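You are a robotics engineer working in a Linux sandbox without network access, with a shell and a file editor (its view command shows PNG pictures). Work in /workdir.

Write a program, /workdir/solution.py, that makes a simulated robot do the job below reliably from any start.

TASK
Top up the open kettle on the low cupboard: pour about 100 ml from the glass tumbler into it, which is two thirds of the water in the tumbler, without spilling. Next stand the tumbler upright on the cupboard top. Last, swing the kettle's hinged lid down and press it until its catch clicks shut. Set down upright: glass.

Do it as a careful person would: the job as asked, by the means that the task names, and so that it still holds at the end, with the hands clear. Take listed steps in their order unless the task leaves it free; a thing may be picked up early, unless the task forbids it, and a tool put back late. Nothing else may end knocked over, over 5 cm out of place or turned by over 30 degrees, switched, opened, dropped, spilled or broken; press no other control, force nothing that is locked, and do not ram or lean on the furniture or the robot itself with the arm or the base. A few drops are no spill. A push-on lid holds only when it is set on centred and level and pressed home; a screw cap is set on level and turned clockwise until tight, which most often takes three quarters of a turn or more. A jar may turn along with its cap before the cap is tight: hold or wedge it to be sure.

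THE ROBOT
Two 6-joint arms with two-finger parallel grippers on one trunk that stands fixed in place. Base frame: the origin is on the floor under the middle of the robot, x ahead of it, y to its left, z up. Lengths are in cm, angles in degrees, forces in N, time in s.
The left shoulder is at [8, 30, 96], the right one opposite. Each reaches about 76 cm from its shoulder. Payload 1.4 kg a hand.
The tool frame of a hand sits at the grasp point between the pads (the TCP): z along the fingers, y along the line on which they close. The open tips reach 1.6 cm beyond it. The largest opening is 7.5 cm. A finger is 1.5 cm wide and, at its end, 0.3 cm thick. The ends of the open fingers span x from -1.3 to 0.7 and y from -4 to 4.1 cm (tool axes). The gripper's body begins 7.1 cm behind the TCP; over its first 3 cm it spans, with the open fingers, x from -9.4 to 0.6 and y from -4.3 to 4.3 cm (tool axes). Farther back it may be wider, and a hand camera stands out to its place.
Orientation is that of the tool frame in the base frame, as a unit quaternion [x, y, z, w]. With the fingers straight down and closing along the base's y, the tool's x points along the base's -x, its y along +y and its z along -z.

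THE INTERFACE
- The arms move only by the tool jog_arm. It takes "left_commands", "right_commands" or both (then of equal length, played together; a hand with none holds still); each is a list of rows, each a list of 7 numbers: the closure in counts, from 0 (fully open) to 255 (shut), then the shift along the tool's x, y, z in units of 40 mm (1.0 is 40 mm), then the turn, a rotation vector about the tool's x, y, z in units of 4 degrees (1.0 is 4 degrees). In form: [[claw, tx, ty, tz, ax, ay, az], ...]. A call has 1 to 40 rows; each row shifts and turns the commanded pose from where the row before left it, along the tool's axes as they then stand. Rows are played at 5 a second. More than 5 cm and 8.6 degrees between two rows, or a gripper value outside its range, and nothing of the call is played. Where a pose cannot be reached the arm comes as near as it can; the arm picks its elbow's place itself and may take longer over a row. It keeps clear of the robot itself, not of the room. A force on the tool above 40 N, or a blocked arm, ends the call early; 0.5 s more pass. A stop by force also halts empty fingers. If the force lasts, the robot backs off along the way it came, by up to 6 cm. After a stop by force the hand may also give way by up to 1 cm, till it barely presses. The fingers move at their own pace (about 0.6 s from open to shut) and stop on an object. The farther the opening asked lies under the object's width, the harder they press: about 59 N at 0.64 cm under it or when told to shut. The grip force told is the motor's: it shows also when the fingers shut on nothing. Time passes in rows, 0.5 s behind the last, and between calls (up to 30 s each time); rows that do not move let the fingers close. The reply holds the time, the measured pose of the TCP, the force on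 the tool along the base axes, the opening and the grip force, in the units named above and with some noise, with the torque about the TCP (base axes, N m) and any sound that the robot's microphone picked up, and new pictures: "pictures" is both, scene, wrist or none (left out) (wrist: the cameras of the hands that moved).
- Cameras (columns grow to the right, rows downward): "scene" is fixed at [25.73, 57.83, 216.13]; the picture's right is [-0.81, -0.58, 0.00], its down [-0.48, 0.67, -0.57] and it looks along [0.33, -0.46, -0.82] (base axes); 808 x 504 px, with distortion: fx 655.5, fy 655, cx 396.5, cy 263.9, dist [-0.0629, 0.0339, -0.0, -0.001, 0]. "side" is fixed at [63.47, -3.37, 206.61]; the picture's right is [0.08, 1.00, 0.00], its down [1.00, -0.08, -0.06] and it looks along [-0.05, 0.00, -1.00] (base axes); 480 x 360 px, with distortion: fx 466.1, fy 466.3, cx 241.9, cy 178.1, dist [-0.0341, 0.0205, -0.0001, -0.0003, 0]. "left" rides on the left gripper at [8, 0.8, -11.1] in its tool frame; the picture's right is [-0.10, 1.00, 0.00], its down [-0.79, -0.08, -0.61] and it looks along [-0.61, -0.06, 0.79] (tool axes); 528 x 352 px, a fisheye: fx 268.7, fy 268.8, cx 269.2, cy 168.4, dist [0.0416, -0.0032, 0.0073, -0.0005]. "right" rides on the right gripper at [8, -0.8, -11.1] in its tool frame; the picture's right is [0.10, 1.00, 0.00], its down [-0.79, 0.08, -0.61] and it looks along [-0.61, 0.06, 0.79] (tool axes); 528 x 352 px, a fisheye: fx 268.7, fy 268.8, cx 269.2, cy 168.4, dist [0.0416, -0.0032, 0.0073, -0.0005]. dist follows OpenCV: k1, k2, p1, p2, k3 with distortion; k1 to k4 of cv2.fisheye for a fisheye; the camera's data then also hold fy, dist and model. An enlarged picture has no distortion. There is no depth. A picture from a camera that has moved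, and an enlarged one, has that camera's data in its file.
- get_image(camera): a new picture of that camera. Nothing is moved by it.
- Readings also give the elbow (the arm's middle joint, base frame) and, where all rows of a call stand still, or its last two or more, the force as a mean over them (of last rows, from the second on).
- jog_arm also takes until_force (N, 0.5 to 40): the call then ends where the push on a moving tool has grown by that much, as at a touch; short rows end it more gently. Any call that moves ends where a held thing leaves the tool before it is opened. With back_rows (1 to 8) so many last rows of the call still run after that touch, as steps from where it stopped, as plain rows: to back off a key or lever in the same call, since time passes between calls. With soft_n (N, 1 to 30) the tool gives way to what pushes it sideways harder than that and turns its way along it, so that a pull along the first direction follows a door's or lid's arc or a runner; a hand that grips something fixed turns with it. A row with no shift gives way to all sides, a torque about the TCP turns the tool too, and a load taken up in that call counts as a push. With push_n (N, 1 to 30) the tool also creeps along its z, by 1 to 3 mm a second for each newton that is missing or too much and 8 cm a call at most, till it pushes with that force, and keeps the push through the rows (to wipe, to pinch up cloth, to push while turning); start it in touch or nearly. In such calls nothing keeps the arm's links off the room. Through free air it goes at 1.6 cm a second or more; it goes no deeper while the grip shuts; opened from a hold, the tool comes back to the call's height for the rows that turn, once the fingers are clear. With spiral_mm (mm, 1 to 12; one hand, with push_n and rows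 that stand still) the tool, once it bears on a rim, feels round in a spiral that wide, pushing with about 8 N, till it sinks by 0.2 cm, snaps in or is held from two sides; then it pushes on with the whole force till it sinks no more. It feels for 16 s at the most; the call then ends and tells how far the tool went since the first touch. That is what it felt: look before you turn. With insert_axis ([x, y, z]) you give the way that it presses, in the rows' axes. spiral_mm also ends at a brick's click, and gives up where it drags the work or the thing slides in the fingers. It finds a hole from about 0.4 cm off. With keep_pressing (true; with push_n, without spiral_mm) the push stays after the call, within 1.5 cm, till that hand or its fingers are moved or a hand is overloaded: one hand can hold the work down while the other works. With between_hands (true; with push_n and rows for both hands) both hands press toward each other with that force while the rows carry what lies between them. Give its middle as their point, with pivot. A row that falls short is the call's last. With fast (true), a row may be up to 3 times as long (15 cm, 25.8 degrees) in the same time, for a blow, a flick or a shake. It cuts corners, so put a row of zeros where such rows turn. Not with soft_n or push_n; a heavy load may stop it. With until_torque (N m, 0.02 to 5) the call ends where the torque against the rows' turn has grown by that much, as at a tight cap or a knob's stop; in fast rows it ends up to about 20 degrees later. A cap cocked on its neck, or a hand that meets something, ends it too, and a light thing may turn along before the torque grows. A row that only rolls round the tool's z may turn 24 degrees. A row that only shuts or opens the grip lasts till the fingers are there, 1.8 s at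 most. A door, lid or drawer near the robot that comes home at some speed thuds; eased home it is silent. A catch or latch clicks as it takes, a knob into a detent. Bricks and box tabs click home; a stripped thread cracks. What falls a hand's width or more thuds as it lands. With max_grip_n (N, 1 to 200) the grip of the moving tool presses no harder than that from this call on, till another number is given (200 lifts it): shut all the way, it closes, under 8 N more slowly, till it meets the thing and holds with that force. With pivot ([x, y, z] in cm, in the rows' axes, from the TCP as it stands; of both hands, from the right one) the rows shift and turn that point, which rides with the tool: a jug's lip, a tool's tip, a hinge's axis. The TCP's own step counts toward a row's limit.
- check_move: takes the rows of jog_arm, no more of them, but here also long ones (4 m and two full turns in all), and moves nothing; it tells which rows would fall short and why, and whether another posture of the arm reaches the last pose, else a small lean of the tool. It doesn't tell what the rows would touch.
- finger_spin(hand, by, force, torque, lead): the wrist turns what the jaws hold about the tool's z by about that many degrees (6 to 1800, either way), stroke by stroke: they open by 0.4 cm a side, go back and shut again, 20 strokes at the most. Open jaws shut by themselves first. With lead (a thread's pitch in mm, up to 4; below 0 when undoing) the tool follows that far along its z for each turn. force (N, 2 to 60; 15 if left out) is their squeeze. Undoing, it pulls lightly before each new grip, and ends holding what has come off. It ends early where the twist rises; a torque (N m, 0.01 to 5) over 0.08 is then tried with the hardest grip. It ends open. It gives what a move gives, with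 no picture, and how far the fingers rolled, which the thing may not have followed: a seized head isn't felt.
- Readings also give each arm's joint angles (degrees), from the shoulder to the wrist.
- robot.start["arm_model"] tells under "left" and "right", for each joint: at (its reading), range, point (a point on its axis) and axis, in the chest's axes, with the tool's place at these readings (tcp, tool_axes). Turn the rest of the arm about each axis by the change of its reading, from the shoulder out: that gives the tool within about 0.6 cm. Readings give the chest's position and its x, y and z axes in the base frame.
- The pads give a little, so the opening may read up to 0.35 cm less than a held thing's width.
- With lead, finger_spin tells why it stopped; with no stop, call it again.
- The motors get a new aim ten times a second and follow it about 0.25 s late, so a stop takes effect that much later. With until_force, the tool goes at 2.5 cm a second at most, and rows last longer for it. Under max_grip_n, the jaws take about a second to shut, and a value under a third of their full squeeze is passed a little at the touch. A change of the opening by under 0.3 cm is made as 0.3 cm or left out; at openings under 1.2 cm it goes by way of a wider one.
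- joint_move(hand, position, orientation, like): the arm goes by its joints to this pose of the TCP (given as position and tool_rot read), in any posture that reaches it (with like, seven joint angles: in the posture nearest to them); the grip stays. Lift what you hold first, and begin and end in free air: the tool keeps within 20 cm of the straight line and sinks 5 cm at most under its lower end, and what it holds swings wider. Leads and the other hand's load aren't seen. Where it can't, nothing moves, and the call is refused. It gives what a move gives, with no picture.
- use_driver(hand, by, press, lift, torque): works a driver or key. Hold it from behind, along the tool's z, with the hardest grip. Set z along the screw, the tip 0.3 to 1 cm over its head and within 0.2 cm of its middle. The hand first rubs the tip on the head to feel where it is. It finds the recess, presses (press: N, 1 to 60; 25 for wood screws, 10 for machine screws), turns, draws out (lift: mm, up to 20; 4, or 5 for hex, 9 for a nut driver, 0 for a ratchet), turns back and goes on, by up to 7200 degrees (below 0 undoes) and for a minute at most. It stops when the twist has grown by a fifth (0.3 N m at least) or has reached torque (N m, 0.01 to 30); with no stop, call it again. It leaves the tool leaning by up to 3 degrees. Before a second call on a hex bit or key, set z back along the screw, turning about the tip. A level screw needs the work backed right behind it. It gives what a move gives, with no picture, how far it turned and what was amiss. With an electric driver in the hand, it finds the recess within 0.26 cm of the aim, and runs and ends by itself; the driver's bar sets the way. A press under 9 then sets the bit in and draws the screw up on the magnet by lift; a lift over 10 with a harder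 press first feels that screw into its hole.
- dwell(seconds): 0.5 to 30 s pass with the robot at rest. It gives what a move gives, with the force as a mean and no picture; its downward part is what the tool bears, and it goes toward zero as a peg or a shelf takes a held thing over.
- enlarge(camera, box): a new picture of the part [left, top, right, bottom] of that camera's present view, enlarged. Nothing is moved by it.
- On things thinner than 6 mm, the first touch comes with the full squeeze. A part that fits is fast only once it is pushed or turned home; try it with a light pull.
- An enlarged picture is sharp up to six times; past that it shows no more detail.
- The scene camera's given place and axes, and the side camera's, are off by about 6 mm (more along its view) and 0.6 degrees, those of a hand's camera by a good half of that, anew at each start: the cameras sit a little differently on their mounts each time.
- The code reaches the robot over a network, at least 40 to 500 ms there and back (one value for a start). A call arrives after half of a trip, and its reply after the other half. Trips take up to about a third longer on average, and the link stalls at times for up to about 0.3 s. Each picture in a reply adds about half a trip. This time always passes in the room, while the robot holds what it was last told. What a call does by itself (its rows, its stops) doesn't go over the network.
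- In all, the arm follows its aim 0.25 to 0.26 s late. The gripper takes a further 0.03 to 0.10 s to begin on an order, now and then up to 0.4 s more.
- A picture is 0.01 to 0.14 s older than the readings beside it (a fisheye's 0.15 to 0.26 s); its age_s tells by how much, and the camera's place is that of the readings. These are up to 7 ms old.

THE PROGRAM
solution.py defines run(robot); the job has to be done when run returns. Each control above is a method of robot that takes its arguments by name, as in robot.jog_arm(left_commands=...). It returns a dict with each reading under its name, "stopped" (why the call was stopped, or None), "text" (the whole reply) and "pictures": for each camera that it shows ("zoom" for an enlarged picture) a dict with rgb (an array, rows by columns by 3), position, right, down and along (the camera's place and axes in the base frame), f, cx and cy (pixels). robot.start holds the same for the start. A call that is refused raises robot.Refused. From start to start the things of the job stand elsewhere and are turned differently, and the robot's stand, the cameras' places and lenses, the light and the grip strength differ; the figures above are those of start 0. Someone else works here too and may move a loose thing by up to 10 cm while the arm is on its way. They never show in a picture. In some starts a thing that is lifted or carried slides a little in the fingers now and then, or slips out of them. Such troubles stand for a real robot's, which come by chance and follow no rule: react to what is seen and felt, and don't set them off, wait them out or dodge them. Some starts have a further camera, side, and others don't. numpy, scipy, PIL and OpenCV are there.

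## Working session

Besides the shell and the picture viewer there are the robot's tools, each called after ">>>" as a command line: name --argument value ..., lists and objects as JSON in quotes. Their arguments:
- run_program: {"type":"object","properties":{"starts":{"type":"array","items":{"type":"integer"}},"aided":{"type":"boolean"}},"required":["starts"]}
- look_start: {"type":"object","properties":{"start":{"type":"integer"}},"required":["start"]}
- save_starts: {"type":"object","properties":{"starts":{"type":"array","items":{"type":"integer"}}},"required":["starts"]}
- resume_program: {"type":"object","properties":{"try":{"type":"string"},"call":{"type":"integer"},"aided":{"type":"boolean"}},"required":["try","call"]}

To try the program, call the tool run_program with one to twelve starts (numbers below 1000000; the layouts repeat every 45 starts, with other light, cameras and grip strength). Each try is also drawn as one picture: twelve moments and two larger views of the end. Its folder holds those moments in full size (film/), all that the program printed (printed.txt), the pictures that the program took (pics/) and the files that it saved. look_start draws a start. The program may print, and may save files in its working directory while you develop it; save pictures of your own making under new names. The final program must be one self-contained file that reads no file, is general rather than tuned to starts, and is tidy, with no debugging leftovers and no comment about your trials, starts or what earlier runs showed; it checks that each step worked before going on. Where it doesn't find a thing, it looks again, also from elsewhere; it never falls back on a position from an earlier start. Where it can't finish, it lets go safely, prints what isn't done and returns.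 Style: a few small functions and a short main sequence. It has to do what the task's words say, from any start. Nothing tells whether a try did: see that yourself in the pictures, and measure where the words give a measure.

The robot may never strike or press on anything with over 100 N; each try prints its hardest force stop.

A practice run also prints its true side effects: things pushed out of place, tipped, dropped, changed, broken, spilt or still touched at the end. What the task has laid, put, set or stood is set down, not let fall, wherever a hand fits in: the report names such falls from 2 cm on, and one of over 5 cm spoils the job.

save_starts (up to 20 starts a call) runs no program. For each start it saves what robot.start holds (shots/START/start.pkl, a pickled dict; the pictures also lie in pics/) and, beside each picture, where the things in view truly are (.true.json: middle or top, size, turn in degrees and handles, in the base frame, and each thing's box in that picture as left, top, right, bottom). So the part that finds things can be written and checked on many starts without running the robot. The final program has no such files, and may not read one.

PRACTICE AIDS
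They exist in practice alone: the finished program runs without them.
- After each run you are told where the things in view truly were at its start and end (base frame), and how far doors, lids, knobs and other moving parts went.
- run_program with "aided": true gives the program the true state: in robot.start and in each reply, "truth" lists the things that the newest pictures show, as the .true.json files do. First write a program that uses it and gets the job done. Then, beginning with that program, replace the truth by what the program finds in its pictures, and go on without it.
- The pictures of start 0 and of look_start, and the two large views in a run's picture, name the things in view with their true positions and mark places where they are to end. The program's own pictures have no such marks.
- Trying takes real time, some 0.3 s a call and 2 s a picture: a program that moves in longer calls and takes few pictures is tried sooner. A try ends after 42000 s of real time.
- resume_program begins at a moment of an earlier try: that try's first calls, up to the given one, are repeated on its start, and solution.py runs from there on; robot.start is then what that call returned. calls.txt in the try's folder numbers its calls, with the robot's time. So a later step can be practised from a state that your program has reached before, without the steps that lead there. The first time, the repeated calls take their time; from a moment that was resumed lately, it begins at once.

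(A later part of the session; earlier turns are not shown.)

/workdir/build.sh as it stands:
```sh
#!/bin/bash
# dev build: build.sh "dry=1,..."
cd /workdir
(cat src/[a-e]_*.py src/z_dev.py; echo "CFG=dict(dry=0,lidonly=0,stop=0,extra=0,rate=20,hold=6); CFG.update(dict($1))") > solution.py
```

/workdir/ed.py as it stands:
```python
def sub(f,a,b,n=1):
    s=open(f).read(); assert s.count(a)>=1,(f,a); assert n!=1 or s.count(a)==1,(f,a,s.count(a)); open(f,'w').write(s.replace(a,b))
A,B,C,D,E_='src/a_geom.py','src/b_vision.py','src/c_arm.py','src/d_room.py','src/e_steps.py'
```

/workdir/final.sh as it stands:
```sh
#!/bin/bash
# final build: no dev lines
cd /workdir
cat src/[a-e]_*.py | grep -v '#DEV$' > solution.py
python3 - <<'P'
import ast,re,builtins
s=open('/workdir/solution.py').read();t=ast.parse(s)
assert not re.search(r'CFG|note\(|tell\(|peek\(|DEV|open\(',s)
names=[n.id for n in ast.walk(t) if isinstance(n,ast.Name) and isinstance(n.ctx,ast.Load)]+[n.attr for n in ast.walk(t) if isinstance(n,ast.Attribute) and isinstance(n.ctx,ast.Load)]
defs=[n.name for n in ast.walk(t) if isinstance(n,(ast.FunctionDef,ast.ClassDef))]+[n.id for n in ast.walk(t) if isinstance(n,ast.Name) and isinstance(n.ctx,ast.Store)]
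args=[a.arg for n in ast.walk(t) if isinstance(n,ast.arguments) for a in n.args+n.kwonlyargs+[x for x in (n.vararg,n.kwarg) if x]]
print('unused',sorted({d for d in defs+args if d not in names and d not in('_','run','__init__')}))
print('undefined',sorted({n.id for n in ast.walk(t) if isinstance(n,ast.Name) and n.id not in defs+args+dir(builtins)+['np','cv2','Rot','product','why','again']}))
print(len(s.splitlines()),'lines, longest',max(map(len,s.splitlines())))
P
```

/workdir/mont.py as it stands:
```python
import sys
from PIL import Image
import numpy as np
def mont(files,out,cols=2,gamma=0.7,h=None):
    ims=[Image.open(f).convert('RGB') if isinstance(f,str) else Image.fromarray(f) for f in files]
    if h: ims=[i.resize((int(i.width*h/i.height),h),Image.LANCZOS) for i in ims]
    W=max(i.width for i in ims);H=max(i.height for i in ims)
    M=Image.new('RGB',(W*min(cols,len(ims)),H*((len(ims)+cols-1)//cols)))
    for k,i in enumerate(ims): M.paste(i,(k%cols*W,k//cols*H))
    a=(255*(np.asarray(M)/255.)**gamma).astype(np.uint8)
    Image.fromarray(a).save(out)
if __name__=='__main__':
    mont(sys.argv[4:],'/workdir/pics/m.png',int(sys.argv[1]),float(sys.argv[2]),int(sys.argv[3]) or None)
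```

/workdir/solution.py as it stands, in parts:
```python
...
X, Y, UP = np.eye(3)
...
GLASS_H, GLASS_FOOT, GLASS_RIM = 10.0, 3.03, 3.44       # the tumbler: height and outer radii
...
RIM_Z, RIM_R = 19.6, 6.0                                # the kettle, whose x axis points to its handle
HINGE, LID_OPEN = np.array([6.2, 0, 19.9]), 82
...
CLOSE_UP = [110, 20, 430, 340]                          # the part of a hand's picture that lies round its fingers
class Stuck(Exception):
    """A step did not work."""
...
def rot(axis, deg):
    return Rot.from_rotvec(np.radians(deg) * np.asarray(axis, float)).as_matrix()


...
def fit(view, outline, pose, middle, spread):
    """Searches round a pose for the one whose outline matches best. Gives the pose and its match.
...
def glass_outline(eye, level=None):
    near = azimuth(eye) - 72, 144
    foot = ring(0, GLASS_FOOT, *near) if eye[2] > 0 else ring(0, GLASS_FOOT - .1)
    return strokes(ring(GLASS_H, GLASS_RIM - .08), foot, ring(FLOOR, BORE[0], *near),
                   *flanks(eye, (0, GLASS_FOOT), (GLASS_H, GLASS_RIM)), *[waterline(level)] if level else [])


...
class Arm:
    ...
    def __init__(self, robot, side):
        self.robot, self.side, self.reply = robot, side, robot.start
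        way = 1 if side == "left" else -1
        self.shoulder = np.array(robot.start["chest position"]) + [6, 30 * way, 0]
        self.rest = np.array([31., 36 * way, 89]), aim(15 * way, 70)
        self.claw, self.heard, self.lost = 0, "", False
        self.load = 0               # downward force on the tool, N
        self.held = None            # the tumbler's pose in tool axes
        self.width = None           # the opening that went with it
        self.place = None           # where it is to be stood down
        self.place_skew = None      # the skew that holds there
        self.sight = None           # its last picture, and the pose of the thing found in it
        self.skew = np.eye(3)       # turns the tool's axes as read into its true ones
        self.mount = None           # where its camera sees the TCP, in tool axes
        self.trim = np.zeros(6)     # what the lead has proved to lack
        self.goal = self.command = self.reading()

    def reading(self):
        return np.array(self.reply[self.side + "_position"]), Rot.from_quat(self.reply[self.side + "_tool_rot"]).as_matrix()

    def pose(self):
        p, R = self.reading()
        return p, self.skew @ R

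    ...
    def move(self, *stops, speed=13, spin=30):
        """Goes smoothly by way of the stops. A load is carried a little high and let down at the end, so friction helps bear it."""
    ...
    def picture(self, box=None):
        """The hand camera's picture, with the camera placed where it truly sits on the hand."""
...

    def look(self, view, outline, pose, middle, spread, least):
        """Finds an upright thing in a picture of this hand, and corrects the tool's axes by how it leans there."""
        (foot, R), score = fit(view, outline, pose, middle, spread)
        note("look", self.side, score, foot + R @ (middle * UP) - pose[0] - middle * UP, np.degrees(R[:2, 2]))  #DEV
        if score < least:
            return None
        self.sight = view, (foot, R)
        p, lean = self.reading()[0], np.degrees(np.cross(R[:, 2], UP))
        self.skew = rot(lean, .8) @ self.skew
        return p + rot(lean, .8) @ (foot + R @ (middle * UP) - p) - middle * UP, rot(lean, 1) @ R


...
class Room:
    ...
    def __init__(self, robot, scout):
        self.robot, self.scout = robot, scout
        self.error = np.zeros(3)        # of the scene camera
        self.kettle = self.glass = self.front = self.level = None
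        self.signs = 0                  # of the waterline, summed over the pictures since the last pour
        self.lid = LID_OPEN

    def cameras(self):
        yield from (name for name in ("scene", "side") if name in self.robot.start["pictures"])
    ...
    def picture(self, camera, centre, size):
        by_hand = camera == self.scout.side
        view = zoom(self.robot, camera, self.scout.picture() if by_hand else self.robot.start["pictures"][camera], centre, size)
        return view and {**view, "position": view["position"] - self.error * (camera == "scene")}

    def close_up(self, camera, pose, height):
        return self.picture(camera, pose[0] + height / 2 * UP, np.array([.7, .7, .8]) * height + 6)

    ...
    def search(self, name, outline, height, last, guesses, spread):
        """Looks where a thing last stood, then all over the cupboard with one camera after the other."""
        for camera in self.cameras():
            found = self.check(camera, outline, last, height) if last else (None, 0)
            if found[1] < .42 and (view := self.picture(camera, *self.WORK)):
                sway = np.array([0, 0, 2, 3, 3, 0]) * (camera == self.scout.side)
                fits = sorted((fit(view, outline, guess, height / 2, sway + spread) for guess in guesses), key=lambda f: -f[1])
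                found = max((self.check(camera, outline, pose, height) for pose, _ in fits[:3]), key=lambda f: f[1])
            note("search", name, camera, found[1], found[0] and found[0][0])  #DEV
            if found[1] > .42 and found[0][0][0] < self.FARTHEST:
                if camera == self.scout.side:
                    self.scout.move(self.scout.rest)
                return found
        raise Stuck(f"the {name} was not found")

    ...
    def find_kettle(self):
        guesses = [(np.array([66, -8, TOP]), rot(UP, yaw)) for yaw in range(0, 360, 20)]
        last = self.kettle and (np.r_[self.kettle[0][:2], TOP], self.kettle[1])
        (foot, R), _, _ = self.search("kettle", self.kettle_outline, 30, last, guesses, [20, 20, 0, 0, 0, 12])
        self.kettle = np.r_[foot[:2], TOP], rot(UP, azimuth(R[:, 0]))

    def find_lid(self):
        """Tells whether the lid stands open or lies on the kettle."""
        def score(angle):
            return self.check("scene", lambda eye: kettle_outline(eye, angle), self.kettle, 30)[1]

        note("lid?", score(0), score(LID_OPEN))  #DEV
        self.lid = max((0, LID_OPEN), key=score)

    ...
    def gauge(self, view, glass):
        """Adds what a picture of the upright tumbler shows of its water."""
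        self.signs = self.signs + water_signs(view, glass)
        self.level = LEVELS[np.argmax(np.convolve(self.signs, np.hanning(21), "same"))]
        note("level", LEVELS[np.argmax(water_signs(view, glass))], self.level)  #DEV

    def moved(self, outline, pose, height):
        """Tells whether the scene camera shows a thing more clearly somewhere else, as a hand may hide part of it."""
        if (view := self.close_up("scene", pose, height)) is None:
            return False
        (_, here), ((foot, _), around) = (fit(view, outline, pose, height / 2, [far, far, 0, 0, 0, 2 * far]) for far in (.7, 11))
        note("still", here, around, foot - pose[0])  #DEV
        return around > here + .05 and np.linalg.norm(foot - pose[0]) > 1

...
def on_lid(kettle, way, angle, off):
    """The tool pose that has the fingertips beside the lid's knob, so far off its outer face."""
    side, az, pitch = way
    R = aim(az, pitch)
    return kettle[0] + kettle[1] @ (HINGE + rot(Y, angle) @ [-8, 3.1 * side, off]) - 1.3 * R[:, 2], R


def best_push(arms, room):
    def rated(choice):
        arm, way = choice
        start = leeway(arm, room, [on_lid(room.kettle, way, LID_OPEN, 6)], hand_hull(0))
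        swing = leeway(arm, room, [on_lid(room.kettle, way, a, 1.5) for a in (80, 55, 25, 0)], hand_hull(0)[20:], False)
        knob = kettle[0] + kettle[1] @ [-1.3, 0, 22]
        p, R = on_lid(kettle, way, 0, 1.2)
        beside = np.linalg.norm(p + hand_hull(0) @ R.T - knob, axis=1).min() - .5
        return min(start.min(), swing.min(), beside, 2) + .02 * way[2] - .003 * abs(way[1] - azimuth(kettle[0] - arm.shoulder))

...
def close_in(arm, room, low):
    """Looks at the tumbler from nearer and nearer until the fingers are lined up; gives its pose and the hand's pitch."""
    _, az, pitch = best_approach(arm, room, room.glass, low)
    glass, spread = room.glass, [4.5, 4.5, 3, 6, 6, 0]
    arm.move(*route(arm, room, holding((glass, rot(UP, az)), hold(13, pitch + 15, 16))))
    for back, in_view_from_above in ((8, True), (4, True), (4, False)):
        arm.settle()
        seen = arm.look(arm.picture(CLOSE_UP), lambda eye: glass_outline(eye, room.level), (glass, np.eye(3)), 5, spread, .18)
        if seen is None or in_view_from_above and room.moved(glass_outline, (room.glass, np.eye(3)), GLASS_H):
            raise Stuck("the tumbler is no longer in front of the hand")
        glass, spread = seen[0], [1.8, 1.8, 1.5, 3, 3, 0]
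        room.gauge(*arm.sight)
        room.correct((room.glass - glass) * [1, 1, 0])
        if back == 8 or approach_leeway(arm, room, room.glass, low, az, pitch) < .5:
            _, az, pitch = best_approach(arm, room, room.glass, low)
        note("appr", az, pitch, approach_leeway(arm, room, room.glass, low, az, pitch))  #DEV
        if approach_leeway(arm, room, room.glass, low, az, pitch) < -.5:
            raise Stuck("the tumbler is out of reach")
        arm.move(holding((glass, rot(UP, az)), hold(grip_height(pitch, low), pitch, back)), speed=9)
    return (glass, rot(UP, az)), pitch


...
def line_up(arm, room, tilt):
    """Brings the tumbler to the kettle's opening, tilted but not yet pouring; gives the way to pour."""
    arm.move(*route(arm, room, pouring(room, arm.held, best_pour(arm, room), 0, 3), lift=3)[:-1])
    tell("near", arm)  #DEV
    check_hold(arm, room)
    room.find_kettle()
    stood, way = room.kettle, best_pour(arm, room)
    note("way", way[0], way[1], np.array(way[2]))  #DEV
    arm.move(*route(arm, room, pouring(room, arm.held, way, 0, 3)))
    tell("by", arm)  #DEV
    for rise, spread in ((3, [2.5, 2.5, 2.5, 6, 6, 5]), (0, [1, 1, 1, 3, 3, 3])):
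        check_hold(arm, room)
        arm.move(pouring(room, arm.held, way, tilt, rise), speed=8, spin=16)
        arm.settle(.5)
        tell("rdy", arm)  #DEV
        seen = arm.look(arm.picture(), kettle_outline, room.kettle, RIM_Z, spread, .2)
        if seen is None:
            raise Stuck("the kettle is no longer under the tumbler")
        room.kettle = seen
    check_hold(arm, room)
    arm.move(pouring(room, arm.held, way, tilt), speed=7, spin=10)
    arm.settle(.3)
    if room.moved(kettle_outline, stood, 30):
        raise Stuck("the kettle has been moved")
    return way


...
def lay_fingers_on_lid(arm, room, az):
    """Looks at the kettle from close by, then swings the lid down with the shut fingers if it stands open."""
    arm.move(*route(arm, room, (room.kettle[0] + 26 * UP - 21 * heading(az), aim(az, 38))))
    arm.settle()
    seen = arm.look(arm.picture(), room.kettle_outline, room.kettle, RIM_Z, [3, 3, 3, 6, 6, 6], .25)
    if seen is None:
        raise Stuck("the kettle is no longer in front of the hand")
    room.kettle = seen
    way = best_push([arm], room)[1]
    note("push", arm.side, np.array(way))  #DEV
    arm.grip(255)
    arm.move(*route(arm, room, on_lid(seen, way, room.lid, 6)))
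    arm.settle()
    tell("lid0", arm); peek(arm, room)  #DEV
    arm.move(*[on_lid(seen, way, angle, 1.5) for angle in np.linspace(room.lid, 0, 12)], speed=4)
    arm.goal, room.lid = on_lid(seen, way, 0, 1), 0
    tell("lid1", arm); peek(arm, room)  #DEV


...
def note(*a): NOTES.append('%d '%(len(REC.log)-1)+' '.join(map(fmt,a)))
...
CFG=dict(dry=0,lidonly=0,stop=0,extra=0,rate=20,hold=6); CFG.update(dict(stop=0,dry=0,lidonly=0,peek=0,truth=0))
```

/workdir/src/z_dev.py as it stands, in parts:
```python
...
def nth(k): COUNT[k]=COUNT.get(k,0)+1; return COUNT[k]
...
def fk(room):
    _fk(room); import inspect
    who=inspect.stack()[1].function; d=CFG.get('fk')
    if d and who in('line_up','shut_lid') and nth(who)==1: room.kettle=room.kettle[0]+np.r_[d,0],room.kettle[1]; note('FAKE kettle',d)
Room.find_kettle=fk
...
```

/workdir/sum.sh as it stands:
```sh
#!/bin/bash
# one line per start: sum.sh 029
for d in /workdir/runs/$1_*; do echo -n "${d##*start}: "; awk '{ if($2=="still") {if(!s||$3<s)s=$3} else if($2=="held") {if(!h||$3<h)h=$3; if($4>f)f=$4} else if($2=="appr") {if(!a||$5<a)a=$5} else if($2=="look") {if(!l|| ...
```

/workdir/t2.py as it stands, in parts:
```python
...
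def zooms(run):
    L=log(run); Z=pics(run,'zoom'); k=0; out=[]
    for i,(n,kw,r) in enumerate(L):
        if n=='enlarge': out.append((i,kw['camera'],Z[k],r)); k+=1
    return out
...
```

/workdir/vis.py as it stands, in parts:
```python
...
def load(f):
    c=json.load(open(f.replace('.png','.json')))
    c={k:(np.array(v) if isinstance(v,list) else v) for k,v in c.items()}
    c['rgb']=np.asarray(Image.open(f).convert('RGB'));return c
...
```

>>> run_program --starts '[12,5,15,18,22,27,28,29,32,34]'

```text
start 12: the program ran to its end; ended at 165 s after 73 calls; force stops 0; side effects: none; picture: runs/029_start12/film.png
truly, at the start (base frame, cm): brush glass middle [55.6, 8.3, 85.0], turned 54.0 degrees; kettle middle [62.0, -11.9, 89.8], turned 90.0 degrees; kettle lid middle [61.9, -9.7, 105.6], turned to 81.9 degrees (shut 0.0, open 82.0); kettle base middle [73.0, -35.2, 81.1], turned -90.0 degrees; kettle switch middle [71.7, -9.5, 82.2], turned to -0.0 degrees (shut 0.0, open 14.0)
truly, at the end (base frame, cm): brush glass middle [56.4, 8.6, 85.0], turned 53.0 degrees; kettle middle [62.0, -11.9, 89.8], turned 90.0 degrees; kettle lid middle [61.9, -14.7, 99.9], turned to -0.0 degrees (shut 0.0, open 82.0); kettle base middle [73.0, -35.2, 81.1], turned -90.0 degrees
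truly, parts that move: kettle lid turns from 0 (shut) to 82 (open) degrees: 81.9 at the start, -0 to 81.9 on the way, -0 at the end; kettle switch turns from 0 (shut) to 14 (open) degrees: -0 at the start, -0 to -0 on the way, 0 at the end; soap pump slides from 0 (shut) to 13 (open) mm: -0 at the start, -0 to -0 on the way, -0 at the end; left low cupboard door turns from 0 (shut) to 108 (open) degrees: 0 at the start, 0 to 0 on the way, 0 at the end
Poured about 105 ml of 156 ml; the tumbler stands.
The lid has clicked shut.

start 5: the program ran to its end; ended at 214 s after 95 calls; force stops 0; side effects: none; picture: runs/029_start5/film.png
truly, at the start (base frame, cm): brush glass middle [64.7, 12.4, 85.0], turned 136.0 degrees; kettle middle [67.0, -6.9, 89.8], turned 90.0 degrees; low cupboard top top [74.8, -5.0, 80.0], turned -90.0 degrees; kettle lid middle [66.9, -4.7, 105.6], turned to 81.9 degrees (shut 0.0, open 82.0); kettle base middle [78.0, -30.2, 81.1], turned -90.0 degrees
truly, at the end (base frame, cm): brush glass middle [60.5, 11.1, 85.0], turned 126.0 degrees; kettle middle [67.0, -6.9, 89.8], turned 90.0 degrees; low cupboard top top [74.8, -5.0, 80.0], turned -90.0 degrees; kettle lid middle [66.9, -9.7, 99.9], turned to -0.0 degrees (shut 0.0, open 82.0)
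truly, parts that move: kettle lid turns from 0 (shut) to 82 (open) degrees: 81.9 at the start, -0 to 81.9 on the way, -0 at the end; kettle switch turns from 0 (shut) to 14 (open) degrees: -0 at the start, -0 to -0 on the way, 0 at the end; soap pump slides from 0 (shut) to 13 (open) mm: -0 at the start, -0 to -0 on the way, -0 at the end; left low cupboard door turns from 0 (shut) to 108 (open) degrees: 0 at the start, 0 to 0 on the way, 0 at the end
Poured about 103 ml of 156 ml; the tumbler stands.
The lid has clicked shut.

start 15: the program ran to its end; ended at 211 s after 97 calls; force stops 0; side effects: none; picture: runs/029_start15/film.png
truly, at the start (base frame, cm): brush glass middle [66.9, 4.7, 85.0], turned -96.0 degrees; kettle middle [67.0, -11.9, 89.8], turned 90.0 degrees; low cupboard top top [74.8, -10.0, 80.0], turned -90.0 degrees; kettle lid middle [66.9, -9.7, 105.6], turned to 81.9 degrees (shut 0.0, open 82.0); kettle base middle [78.0, -35.2, 81.1], turned -90.0 degrees; kettle switch middle [76.7, -9.5, 82.2], turned to -0.0 degrees (shut 0.0, open 14.0)
truly, at the end (base frame, cm): brush glass middle [59.8, 14.0, 85.0], turned -60.0 degrees; kettle middle [67.0, -11.9, 89.8], turned 90.0 degrees; low cupboard top top [74.8, -10.0, 80.0], turned -90.0 degrees; kettle lid middle [66.9, -14.7, 99.9], turned to -0.0 degrees (shut 0.0, open 82.0)
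truly, parts that move: kettle lid turns from 0 (shut) to 82 (open) degrees: 81.9 at the start, -0 to 81.9 on the way, -0 at the end; kettle switch turns from 0 (shut) to 14 (open) degrees: -0 at the start, -0 to -0 on the way, 0 at the end; soap pump slides from 0 (shut) to 13 (open) mm: -0 at the start, -0 to -0 on the way, -0 at the end; left low cupboard door turns from 0 (shut) to 108 (open) degrees: 0 at the start, 0 to 0 on the way, 0 at the end
Poured about 102 ml of 156 ml; the tumbler stands.
The lid has clicked shut.

start 18: the program ran to its end; ended at 172 s after 69 calls; force stops 0; side effects: none; picture: runs/029_start18/film.png
truly, at the start (base frame, cm): brush glass middle [59.4, 6.1, 85.0], turned -144.0 degrees; kettle middle [67.0, -11.9, 89.8], turned 90.0 degrees; low cupboard top top [74.8, -10.0, 80.0], turned -90.0 degrees; kettle lid middle [66.9, -9.7, 105.6], turned to 81.9 degrees (shut 0.0, open 82.0); kettle base middle [78.0, -35.2, 81.1], turned -90.0 degrees; kettle switch middle [76.7, -9.5, 82.2], turned to -0.0 degrees (shut 0.0, open 14.0)
truly, at the end (base frame, cm): brush glass middle [60.1, 6.3, 85.0], turned -141.0 degrees; kettle middle [67.0, -11.9, 89.8], turned 90.0 degrees; kettle lid middle [66.9, -14.7, 99.9], turned to -0.0 degrees (shut 0.0, open 82.0)
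truly, parts that move: kettle lid turns from 0 (shut) to 82 (open) degrees: 81.9 at the start, -0 to 81.9 on the way, -0 at the end; kettle switch turns from 0 (shut) to 14 (open) degrees: -0 at the start, -0 to -0 on the way, 0 at the end; left low cupboard door turns from 0 (shut) to 108 (open) degrees: 0 at the start, 0 to 0 on the way, 0 at the end; soap pump slides from 0 (shut) to 13 (open) mm: -0 at the start, -0 to -0 on the way, -0 at the end
Poured about 103 ml of 156 ml; the tumbler stands.
The lid has clicked shut.

start 22: the program ran to its end; ended at 273 s after 100 calls; force stops 0; side effects: none; picture: runs/029_start22/film.png
truly, at the start (base frame, cm): brush glass middle [67.2, 20.3, 85.0], turned 64.0 degrees; kettle middle [64.6, -5.7, 89.8], turned -79.0 degrees; low cupboard top top [74.8, -5.0, 80.0], turned -90.0 degrees; kettle lid middle [65.1, -7.8, 105.6], turned to 81.9 degrees (shut 0.0, open 82.0); kettle switch middle [55.6, -9.9, 82.2], turned to -0.0 degrees (shut 0.0, open 14.0); kettle base middle [78.0, -30.2, 81.1], turned -90.0 degrees
truly, at the end (base frame, cm): brush glass middle [59.2, 14.1, 85.0], turned 56.0 degrees; kettle middle [64.6, -5.7, 89.8], turned -79.0 degrees; low cupboard top top [74.8, -5.0, 80.0], turned -90.0 degrees; kettle lid middle [64.1, -2.9, 99.9], turned to -0.0 degrees (shut 0.0, open 82.0); kettle switch middle [55.6, -9.9, 82.2], turned to 0.0 degrees (shut 0.0, open 14.0)
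truly, parts that move: kettle lid turns from 0 (shut) to 82 (open) degrees: 81.9 at the start, -0 to 81.9 on the way, -0 at the end; kettle switch turns from 0 (shut) to 14 (open) degrees: -0 at the start, -0 to -0 on the way, 0 at the end; soap pump slides from 0 (shut) to 13 (open) mm: -0 at the start, -0 to -0 on the way, -0 at the end; left low cupboard door turns from 0 (shut) to 108 (open) degrees: 0 at the start, 0 to 0 on the way, 0 at the end
Poured about 109 ml of 156 ml; the tumbler stands.
The lid has clicked shut.

start 27: the program ran to its end; ended at 226 s after 93 calls; force stops 0; side effects: none; picture: runs/029_start27/film.png
truly, at the start (base frame, cm): brush glass middle [56.2, 27.1, 85.0], turned 56.0 degrees; kettle middle [62.0, -1.9, 89.8], turned 90.0 degrees; low cupboard top top [69.8, 0.0, 80.0], turned -90.0 degrees; kettle lid middle [61.9, 0.3, 105.6], turned to 81.9 degrees (shut 0.0, open 82.0); kettle base middle [73.0, -25.2, 81.1], turned -90.0 degrees; kettle switch middle [71.7, 0.5, 82.2], turned to -0.0 degrees (shut 0.0, open 14.0); egg middle [79.0, 10.4, 82.8], turned -165.0 degrees; egg bowl middle [78.5, 8.0, 83.4], turned 0.0 degrees
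truly, at the end (base frame, cm): brush glass middle [54.9, 16.1, 85.0], turned 44.0 degrees; kettle middle [62.0, -1.9, 89.8], turned 90.0 degrees; kettle lid middle [61.9, -4.7, 99.9], turned to -0.0 degrees (shut 0.0, open 82.0); kettle base middle [73.0, -25.2, 81.1], turned -90.0 degrees
truly, parts that move: kettle lid turns from 0 (shut) to 82 (open) degrees: 81.9 at the start, -0 to 81.9 on the way, -0 at the end; kettle switch turns from 0 (shut) to 14 (open) degrees: -0 at the start, -0 to -0 on the way, 0 at the end; soap pump slides from 0 (shut) to 13 (open) mm: -0 at the start, -0 to -0 on the way, -0 at the end; left low cupboard door turns from 0 (shut) to 108 (open) degrees: 0 at the start, 0 to 0 on the way, 0 at the end
Poured about 107 ml of 156 ml; the tumbler stands.
The lid has clicked shut.

start 28: the program ran to its end; ended at 216 s after 99 calls; force stops 0; side effects: none; picture: runs/029_start28/film.png
truly, at the start (base frame, cm): brush glass middle [67.2, 14.6, 85.0], turned -66.0 degrees; kettle middle [63.7, -3.2, 89.8], turned 83.0 degrees; low cupboard top top [74.8, 0.0, 80.0], turned -90.0 degrees; kettle lid middle [63.9, -1.0, 105.6], turned to 81.9 degrees (shut 0.0, open 82.0); kettle base middle [78.0, -25.2, 81.1], turned -90.0 degrees; kettle switch middle [73.6, -2.0, 82.2], turned to -0.0 degrees (shut 0.0, open 14.0)
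truly, at the end (base frame, cm): brush glass middle [59.8, 17.1, 85.0], turned -38.0 degrees; kettle middle [63.7, -3.2, 89.8], turned 83.0 degrees; low cupboard top top [74.8, 0.0, 80.0], turned -90.0 degrees; kettle lid middle [63.3, -6.0, 99.9], turned to -0.0 degrees (shut 0.0, open 82.0)
truly, parts that move: kettle lid turns from 0 (shut) to 82 (open) degrees: 81.9 at the start, -0 to 81.9 on the way, -0 at the end; kettle switch turns from 0 (shut) to 14 (open) degrees: -0 at the start, -0 to -0 on the way, 0 at the end; soap pump slides from 0 (shut) to 13 (open) mm: -0 at the start, -0 to -0 on the way, -0 at the end; left low cupboard door turns from 0 (shut) to 108 (open) degrees: 0 at the start, 0 to 0 on the way, 0 at the end
Poured about 112 ml of 158 ml; the tumbler stands.
The lid has clicked shut.

start 29: the program ran to its end; ended at 173 s after 74 calls; force stops 0; side effects: none; picture: runs/029_start29/film.png
truly, at the start (base frame, cm): brush glass middle [53.5, 16.8, 85.0], turned -122.0 degrees; kettle middle [58.9, -2.4, 89.8], turned 103.0 degrees; low cupboard top top [69.8, 0.0, 80.0], turned -90.0 degrees; kettle lid middle [58.3, -0.3, 105.6], turned to 81.9 degrees (shut 0.0, open 82.0); kettle base middle [73.0, -25.2, 81.1], turned -90.0 degrees; kettle switch middle [67.7, 2.1, 82.2], turned to -0.0 degrees (shut 0.0, open 14.0); egg middle [79.0, 10.4, 82.8], turned -165.0 degrees; egg bowl middle [78.5, 8.0, 83.4], turned 0.0 degrees
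truly, at the end (base frame, cm): brush glass middle [55.5, 16.1, 85.0], turned -118.0 degrees; kettle middle [58.9, -2.4, 89.8], turned 103.0 degrees; low cupboard top top [69.8, 0.0, 80.0], turned -90.0 degrees; kettle lid middle [59.5, -5.2, 99.9], turned to -0.0 degrees (shut 0.0, open 82.0); kettle base middle [73.0, -25.2, 81.1], turned -90.0 degrees
truly, parts that move: kettle lid turns from 0 (shut) to 82 (open) degrees: 81.9 at the start, -0 to 81.9 on the way, -0 at the end; kettle switch turns from 0 (shut) to 14 (open) degrees: -0 at the start, -0 to -0 on the way, 0 at the end; left low cupboard door turns from 0 (shut) to 108 (open) degrees: 0 at the start, 0 to 0 on the way, 0 at the end; soap pump slides from 0 (shut) to 13 (open) mm: -0 at the start, -0 to -0 on the way, -0 at the end
Poured about 103 ml of 157 ml; the tumbler stands.
The lid has clicked shut.

start 32: the program ran to its end; ended at 221 s after 100 calls; force stops 0; side effects: none; picture: runs/029_start32/film.png
truly, at the start (base frame, cm): brush glass middle [67.0, 20.2, 85.0], turned 9.0 degrees; kettle middle [67.0, -1.9, 89.8], turned 90.0 degrees; kettle lid middle [66.9, 0.3, 105.6], turned to 81.9 degrees (shut 0.0, open 82.0); kettle base middle [78.0, -25.2, 81.1], turned -90.0 degrees
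truly, at the end (base frame, cm): brush glass middle [59.6, 13.8, 85.0], turned 1.0 degrees; kettle middle [67.0, -1.9, 89.8], turned 90.0 degrees; kettle lid middle [66.9, -4.7, 99.9], turned to -0.0 degrees (shut 0.0, open 82.0)
truly, parts that move: kettle lid turns from 0 (shut) to 82 (open) degrees: 81.9 at the start, -0 to 81.9 on the way, -0 at the end; kettle switch turns from 0 (shut) to 14 (open) degrees: -0 at the start, -0 to -0 on the way, 0 at the end; soap pump slides from 0 (shut) to 13 (open) mm: -0 at the start, -0 to -0 on the way, -0 at the end; left low cupboard door turns from 0 (shut) to 108 (open) degrees: 0 at the start, 0 to 0 on the way, 0 at the end
Poured about 96 ml of 156 ml; the tumbler stands.
The lid has clicked shut.

start 34: the program ran to its end; ended at 278 s after 103 calls; force stops 0; side effects: none; picture: runs/029_start34/film.png
truly, at the start (base frame, cm): brush glass middle [55.6, 22.5, 85.0], turned -61.0 degrees; kettle middle [62.0, -6.9, 89.8], turned 90.0 degrees; low cupboard top top [69.8, -5.0, 80.0], turned -90.0 degrees; kettle lid middle [61.9, -4.7, 105.6], turned to 81.9 degrees (shut 0.0, open 82.0); kettle base middle [73.0, -30.2, 81.1], turned -90.0 degrees; kettle switch middle [71.7, -4.5, 82.2], turned to -0.0 degrees (shut 0.0, open 14.0)
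truly, at the end (base frame, cm): brush glass middle [55.1, 11.8, 85.0], turned -73.0 degrees; kettle middle [62.0, -6.9, 89.8], turned 90.0 degrees; low cupboard top top [69.8, -5.0, 80.0], turned -90.0 degrees; kettle lid middle [61.9, -9.7, 99.9], turned to -0.0 degrees (shut 0.0, open 82.0); kettle base middle [73.0, -30.2, 81.1], turned -90.0 degrees
truly, parts that move: kettle lid turns from 0 (shut) to 82 (open) degrees: 81.9 at the start, -0 to 81.9 on the way, -0 at the end; kettle switch turns from 0 (shut) to 14 (open) degrees: -0 at the start, -0 to -0 on the way, 0 at the end; soap pump slides from 0 (shut) to 13 (open) mm: -0 at the start, -0 to -0 on the way, -0 at the end; left low cupboard door turns from 0 (shut) to 108 (open) degrees: 0 at the start, 0 to 0 on the way, 0 at the end
Poured about 105 ml of 156 ml; the tumbler stands.
The lid has clicked shut.
```

```bash
cd /workdir; ./sum.sh 028; ./sum.sh 029; rm -rf src_v4; cp -r src src_v4; grep -h "lid?" runs/02[89]_*/notes.txt | awk '{printf "%s/%s ",$3,$4}'; echo; grep -h " search " runs/02[5-9]_*/notes.txt | awk '{k=$3" "$4; n[k]++; if(!(k in m)||$5<m[k])m[k]=$5} END{for(k in m)print k,n[k],"min",m[k]}'; grep -h " front " runs/02[5-9]_*/notes.txt | awk '{print $4}' | sort | head -3
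```

```text
1: still 0.30 held 0.38 felt  look 0.29 appr 2.60 end [2.19] 8.18 press14 
10: still 0.46 held 0.49 felt  look 0.31 appr 2.34 end [1.83] 7.01 press14  [30 AGAIN the left arm fell short (stopped in row 12 (left hand): the held thing left the tool)] [73 unsettled [0.29 0.27 0.23 0.28 0.44] [-0.04 0.06 0.80 0.80 0.21 -0.05]] [119 unsettled 
12: still 0.30 held 0.55 felt  look 0.32 appr 2.60 end [1.82] 5.60 press14 
13: still 0.22 held 0.49 felt  look 0.39 appr 2.34 end [2.32] 7.15 press10  [60 unsettled [0.62 0.24 0.25 0.33 0.34] [-0.33 0.05 0.14 -0.49 0.06 0.02]]
24: still 0.52 held 0.39 felt  look 0.33 appr 0.63 end [1.81] 3.30 press14 
7: still 0.56 held 0.51 felt  look 0.36 appr 1.26 end [2.03] 4.08 press10  [25 unsettled [0.43 0.24 0.22 0.46 0.57] [-0.27 0.25 0.95 0.39 -0.13 0.21]] [59 unsettled [0.51 0.38 0.40 0.72 0.62] [-0.29 0.14 0.77 0.04 -0.20 0.14]]
12: still 0.30 held 0.52 felt  look 0.32 appr 2.29 end [1.76] 5.40 press14 
15: still 0.31 held 0.38 felt  look 0.33 appr 1.95 end [2.06] 6.94 press14  [44 unsettled [0.35 0.31 0.44 0.28 0.53] [0.09 -0.21 0.25 0.20 0.10 -0.12]]
18: still 0.39 held 0.47 felt  look 0.35 appr 2.55 end [1.81] 6.84 press14 
22: still 0.55 held 0.48 felt  look 0.34 appr 1.95 end [1.99] 3.93 press14 
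27: still 0.39 held 0.49 felt  look 0.28 appr 2.59 end [1.78] 5.02 press14 
28: still 0.54 held 0.40 felt 0.49 look 0.25 appr 1.95 end [2.16] 4.52 press10 
29: still 0.23 held 0.51 felt  look 0.35 appr 2.53 end [2.03] 10.41 press10  [66 unsettled [0.50 0.30 0.35 0.29 0.24] [-0.25 -0.24 0.10 0.41 0.40 -0.25]]
32: still 0.60 held 0.49 felt  look 0.31 appr 1.95 end [1.94] 3.47 press14  [51 unsettled [0.51 0.31 0.23 0.33 0.34] [-0.28 -0.22 0.29 0.24 0.40 0.16]]
34: still 0.34 held 0.40 felt  look 0.22 appr 2.52 end [1.93] 5.73 press18  [93 unsettled [0.60 0.39 0.33 0.35 0.40] [-0.28 -0.26 0.14 0.44 -0.01 -0.97]]
5: still 0.69 held 0.32 felt  look 0.22 appr 2.36 end [1.97] 3.01 press10 
0.69/0.55 0.70/0.57 0.55/0.40 0.70/0.55 0.70/0.56 0.76/0.55 0.52/0.38 0.64/0.50 0.69/0.53 0.54/0.42 0.78/0.61 0.55/0.40 0.69/0.56 0.70/0.56 0.62/0.43 0.76/0.63 
tumbler scene 102 min 0.54
kettle scene 160 min 0.32
kettle side 2 min 0.55
0.28
0.32
0.33
```

```bash
cd /workdir && for r in runs/02[5-9]_*; do awk -v r=${r##*/} '{ if($2=="look" && $4<0.30) print r, prev, "|", $0; if($2=="search" && $5<0.5) print r, prev, "|", $0; if($2!="level")prev=$2}' $r/notes.txt; done | cut -c1-120
```

```text
025_start19 rdy | 69 look right 0.29 [0.14 -0.12 -0.08] [0.43 0.53]
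025_start23 appr | 23 look left 0.29 [-0.07 -0.04 0.05] [2.80 -0.72]
025_start3 rdy | 42 look right 0.29 [0.10 -0.32 0.22] [-0.37 0.02]
025_start4 held | 33 search kettle scene 0.45 [60.00 -12.57 80.00]
026_start52 held | 56 search kettle scene 0.49 [66.41 -3.04 80.00]
026_start65 held | 60 search kettle scene 0.33 [71.25 -14.31 80.00]
026_start70 held | 57 search kettle scene 0.49 [65.42 -9.82 80.00]
026_start71 appr | 47 look right 0.24 [0.15 -0.23 -0.07] [-0.16 0.28]
026_start71 appr | 52 look right 0.23 [-0.14 0.01 0.01] [-0.88 -0.50]
026_start76 appr | 46 look right 0.26 [0.05 -0.29 0.01] [-0.42 0.28]
027_start9 FAKE | 14 look left 0.19 [2.04 -1.11 0.74] [4.88 5.68]
027_start9 held | 105 search kettle scene 0.43 [57.41 -7.71 80.00]
027_start9 rdy | 113 look right 0.29 [0.39 -0.14 0.14] [0.72 0.50]
028_start1 appr | 47 look right 0.29 [-0.04 -0.05 -0.00] [0.18 -0.08]
028_start12 held | 32 search kettle scene 0.48 [61.74 -14.27 80.00]
028_start13 held | 68 search kettle scene 0.32 [66.69 -15.26 80.00]
029_start27 rdy | 60 look right 0.28 [0.10 -0.05 0.16] [-0.62 0.39]
029_start28 rdy | 63 look right 0.25 [0.03 -0.25 0.22] [-0.29 0.61]
029_start34 appr | 46 look right 0.26 [0.30 -0.29 0.05] [-1.26 0.21]
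029_start34 appr | 49 look right 0.22 [0.07 -0.15 0.00] [0.26 0.99]
029_start34 rdy | 65 look right 0.25 [0.12 -0.35 0.15] [-1.21 -0.22]
029_start5 appr | 43 look right 0.24 [-0.02 -0.37 0.23] [-0.91 0.50]
029_start5 appr | 47 look right 0.22 [-0.20 -0.10 -0.12] [1.68 -1.25]
```

```bash
cd /workdir && python3 - <<'P'
import glob,numpy as np
G=[];K=[];Ld=[]
for d in sorted(glob.glob('runs/02[4-9]_*')):
    N=[l.split() for l in open(d+'/notes.txt')];cur=[];k=[];prev=''
    for j,n in enumerate(N):
        if n[1]=='look':
            if prev=='rdy': k.append(float(n[3]))
            elif N[j+1][1]=='push': Ld.append(float(n[3]))
            else: cur.append(float(n[3]))
        if n[1] in('at','AGAIN'):
            if len(cur)==3: G.append(cur)
            cur=[]
        if len(k)==2: K.append(k);k=[]
        prev=n[1]
G=np.array(G);K=np.array(K)
print(len(G),'min',G.min(0),'med',np.median(G,0),'ratio21',np.sort(G[:,1]/G[:,0])[:5].round(2),'ratio32',np.sort(G[:,2]/G[:,1])[:5].round(2))
print(len(K),'min',K.min(0),'med',np.median(K,0),'ratio',np.sort(K[:,1]/K[:,0])[:5].round(2));print('lid',min(Ld))
from t5 import *
from mont import mont
ims=[]
for run,i in(('029_start5',47),('029_start34',49)):
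    Z={z[0]:z for z in zooms(run)};ims.append(load(Z[i][2])['rgb'])
mont(ims,'pics/m.png',2,.7,400)
P
```

```text
68 min [0.36 0.24 0.22] med [0.49  0.395 0.4  ] ratio21 [0.62 0.63 0.63 0.66 0.67] ratio32 [0.69 0.83 0.85 0.87 0.87]
35 min [0.3  0.25] med [0.41 0.35] ratio [0.78 0.79 0.8  0.81 0.81]
lid 0.4
```

View /workdir/pics/m.png

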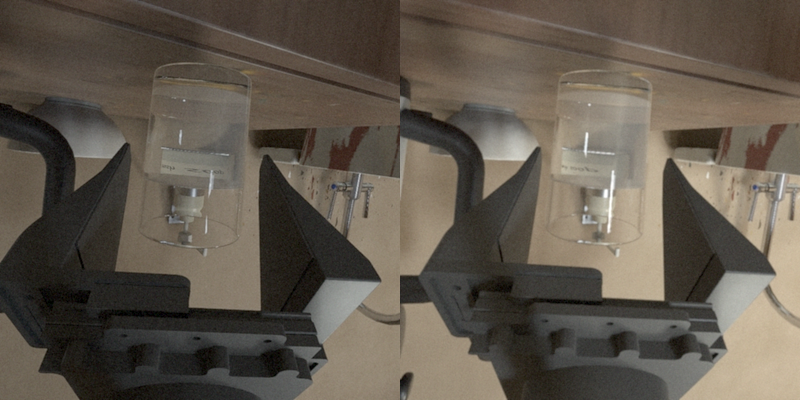

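```bash
cd /workdir && cat > /tmp/e.py <<'P'
import sys; sys.path.insert(0,'/workdir')
from ed import *
s=open(C).read()
a=s.index('    def look(self')
s=s[:a]+'''    def straighten(self, pose, middle):
        """Corrects the tool's axes by how an upright thing leans in this hand's picture; gives the thing's corrected pose."""
        (foot, R), p = pose, self.reading()[0]
        lean = np.degrees(np.cross(R[:, 2], UP))
        self.skew = rot(lean, .8) @ self.skew
        return p + rot(lean, .8) @ (foot + R @ (middle * UP) - p) - middle * UP, rot(lean, 1) @ R
'''
s=s.replace('''        self.sight = None           # its last picture, and the pose of the thing found in it
''','')
open(C,'w').write(s)
sub(D,'''        self.lid = LID_OPEN

''','''        self.finder = {}                # the camera that last found each thing
        self.lid = LID_OPEN

''')
sub(D,'''                if camera == self.scout.side:
                    self.scout.move(self.scout.rest)
''','''                self.finder[name] = camera
                if camera == self.scout.side:
                    self.scout.move(self.scout.rest)
''')
sub(D,'''    def moved(self, outline, pose, height):''','''    def moved(self, name, outline, pose, height):''')
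sub(D,'''        if (view := self.close_up("scene", pose, height)) is None:
            return False''','''        if self.finder[name] != "scene" or (view := self.close_up("scene", pose, height)) is None:
            return False''')
sub(D,'''    def find_lid(self):''','''    def sight_kettle(self, arm, spread, least):
        """Finds the kettle exactly, with the camera of the hand that is to work on it."""
        seen, score = fit(arm.picture(), self.kettle_outline, self.kettle, RIM_Z, spread)
        note("look", arm.side, score, seen[0] + seen[1] @ (RIM_Z * UP) - self.kettle[0] - RIM_Z * UP, np.degrees(seen[1][:2, 2]))  #DEV
        if score < least:
            raise Stuck("the kettle is no longer in front of the hand")
        self.kettle = arm.straighten(seen, RIM_Z)

    def find_lid(self):''')
sub(E_,'''    glass, spread = room.glass, [4.5, 4.5, 3, 6, 6, 0]
''','''    glass, spread, least = room.glass, [4.5, 4.5, 3, 6, 6, 0], .2
''')
sub(E_,'''        seen = arm.look(arm.picture(CLOSE_UP), lambda eye: glass_outline(eye, room.level), (glass, np.eye(3)), 5, spread, .18)
        if seen is None or in_view_from_above and room.moved(glass_outline, (room.glass, np.eye(3)), GLASS_H):
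            raise Stuck("the tumbler is no longer in front of the hand")
        glass, spread = seen[0], [1.8, 1.8, 1.5, 3, 3, 0]
        room.gauge(*arm.sight)
''','''        view = arm.picture(CLOSE_UP)
        seen, score = fit(view, lambda eye: glass_outline(eye, room.level), (glass, np.eye(3)), 5, spread)
        note("look", arm.side, score, seen[0] + seen[1] @ (5 * UP) - glass - 5 * UP, np.degrees(seen[1][:2, 2]))  #DEV
        if score < least or in_view_from_above and room.moved("tumbler", glass_outline, (room.glass, np.eye(3)), GLASS_H):
            raise Stuck("the tumbler is no longer in front of the hand")
        room.gauge(view, seen)
        glass, spread, least = arm.straighten(seen, 5)[0], [1.8, 1.8, 1.5, 3, 3, 0], .45 * score
''')
sub(E_,'''    room.find_kettle()
    stood, way''','''    if room.moved("kettle", kettle_outline, room.kettle, 30):
        room.find_kettle()
    stood, way''')
sub(E_,'''        seen = arm.look(arm.picture(), kettle_outline, room.kettle, RIM_Z, spread, .2)
        if seen is None:
            raise Stuck("the kettle is no longer under the tumbler")
        room.kettle = seen
''','''        room.sight_kettle(arm, spread, .16)
''')
sub(E_,'room.moved(kettle_outline, stood, 30)','room.moved("kettle", kettle_outline, stood, 30)')
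sub(E_,'''    seen = arm.look(arm.picture(), room.kettle_outline, room.kettle, RIM_Z, [3, 3, 3, 6, 6, 6], .25)
    if seen is None:
        raise Stuck("the kettle is no longer in front of the hand")
    room.kettle = seen
''','''    room.sight_kettle(arm, [3, 3, 3, 6, 6, 6], .25)
''')
sub(E_,'on_lid(seen, way','on_lid(room.kettle, way',n=3)
P
python3 /tmp/e.py && ./final.sh && sed -n '/^def close_in/,/^def take/p;/^def line_up/,/^def pour/p' solution.py
```

```text
unused []
undefined []
857 lines, longest 144
def close_in(arm, room, low):
    """Looks at the tumbler from nearer and nearer until the fingers are lined up; gives its pose and the hand's pitch."""
    _, az, pitch = best_approach(arm, room, room.glass, low)
    glass, spread, least = room.glass, [4.5, 4.5, 3, 6, 6, 0], .2
    arm.move(*route(arm, room, holding((glass, rot(UP, az)), hold(13, pitch + 15, 16))))
    for back, in_view_from_above in ((8, True), (4, True), (4, False)):
        arm.settle()
        view = arm.picture(CLOSE_UP)
        seen, score = fit(view, lambda eye: glass_outline(eye, room.level), (glass, np.eye(3)), 5, spread)
        if score < least or in_view_from_above and room.moved("tumbler", glass_outline, (room.glass, np.eye(3)), GLASS_H):
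            raise Stuck("the tumbler is no longer in front of the hand")
        room.gauge(view, seen)
        glass, spread, least = arm.straighten(seen, 5)[0], [1.8, 1.8, 1.5, 3, 3, 0], .45 * score
        room.correct((room.glass - glass) * [1, 1, 0])
        if back == 8 or approach_leeway(arm, room, room.glass, low, az, pitch) < .5:
            _, az, pitch = best_approach(arm, room, room.glass, low)
        if approach_leeway(arm, room, room.glass, low, az, pitch) < -.5:
            raise Stuck("the tumbler is out of reach")
        arm.move(holding((glass, rot(UP, az)), hold(grip_height(pitch, low), pitch, back)), speed=9)
    return (glass, rot(UP, az)), pitch


def take(arm, room, low):
def line_up(arm, room, tilt):
    """Brings the tumbler to the kettle's opening, tilted but not yet pouring; gives the way to pour."""
    arm.move(*route(arm, room, pouring(room, arm.held, best_pour(arm, room), 0, 3), lift=3)[:-1])
    check_hold(arm, room)
    if room.moved("kettle", kettle_outline, room.kettle, 30):
        room.find_kettle()
    stood, way = room.kettle, best_pour(arm, room)
    arm.move(*route(arm, room, pouring(room, arm.held, way, 0, 3)))
    for rise, spread in ((3, [2.5, 2.5, 2.5, 6, 6, 5]), (0, [1, 1, 1, 3, 3, 3])):
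        check_hold(arm, room)
        arm.move(pouring(room, arm.held, way, tilt, rise), speed=8, spin=16)
        arm.settle(.5)
        room.sight_kettle(arm, spread, .16)
    check_hold(arm, room)
    arm.move(pouring(room, arm.held, way, tilt), speed=7, spin=10)
    arm.settle(.3)
    if room.moved("kettle", kettle_outline, stood, 30):
        raise Stuck("the kettle has been moved")
    return way


def pour(arm, room, way, start, keep):
```

```bash
cd /workdir && python3 - <<'P'
import sys; sys.path.insert(0,'/workdir')
from ed import *
sub('src/z_dev.py',"who in('line_up','shut_lid')","who=='shut_lid'")
open('src/z_dev.py','a').write('''_lu=line_up
def line_up(arm,room,tilt):
    d=CFG.get('fk')
    if d and nth('lu')==1: room.kettle=room.kettle[0]+np.r_[d,0],room.kettle[1]; note('FAKE kettle',d)
    return _lu(arm,room,tilt)
''')
P
./build.sh "stop=0,dry=0,lidonly=0,peek=0,truth=0,fg={655.5:[(3,6),None,(-2,-4)],None:None},fk={537.7:(3,-5),None:None}" && python3 -c "import solution"
```

```text
(no output)
```

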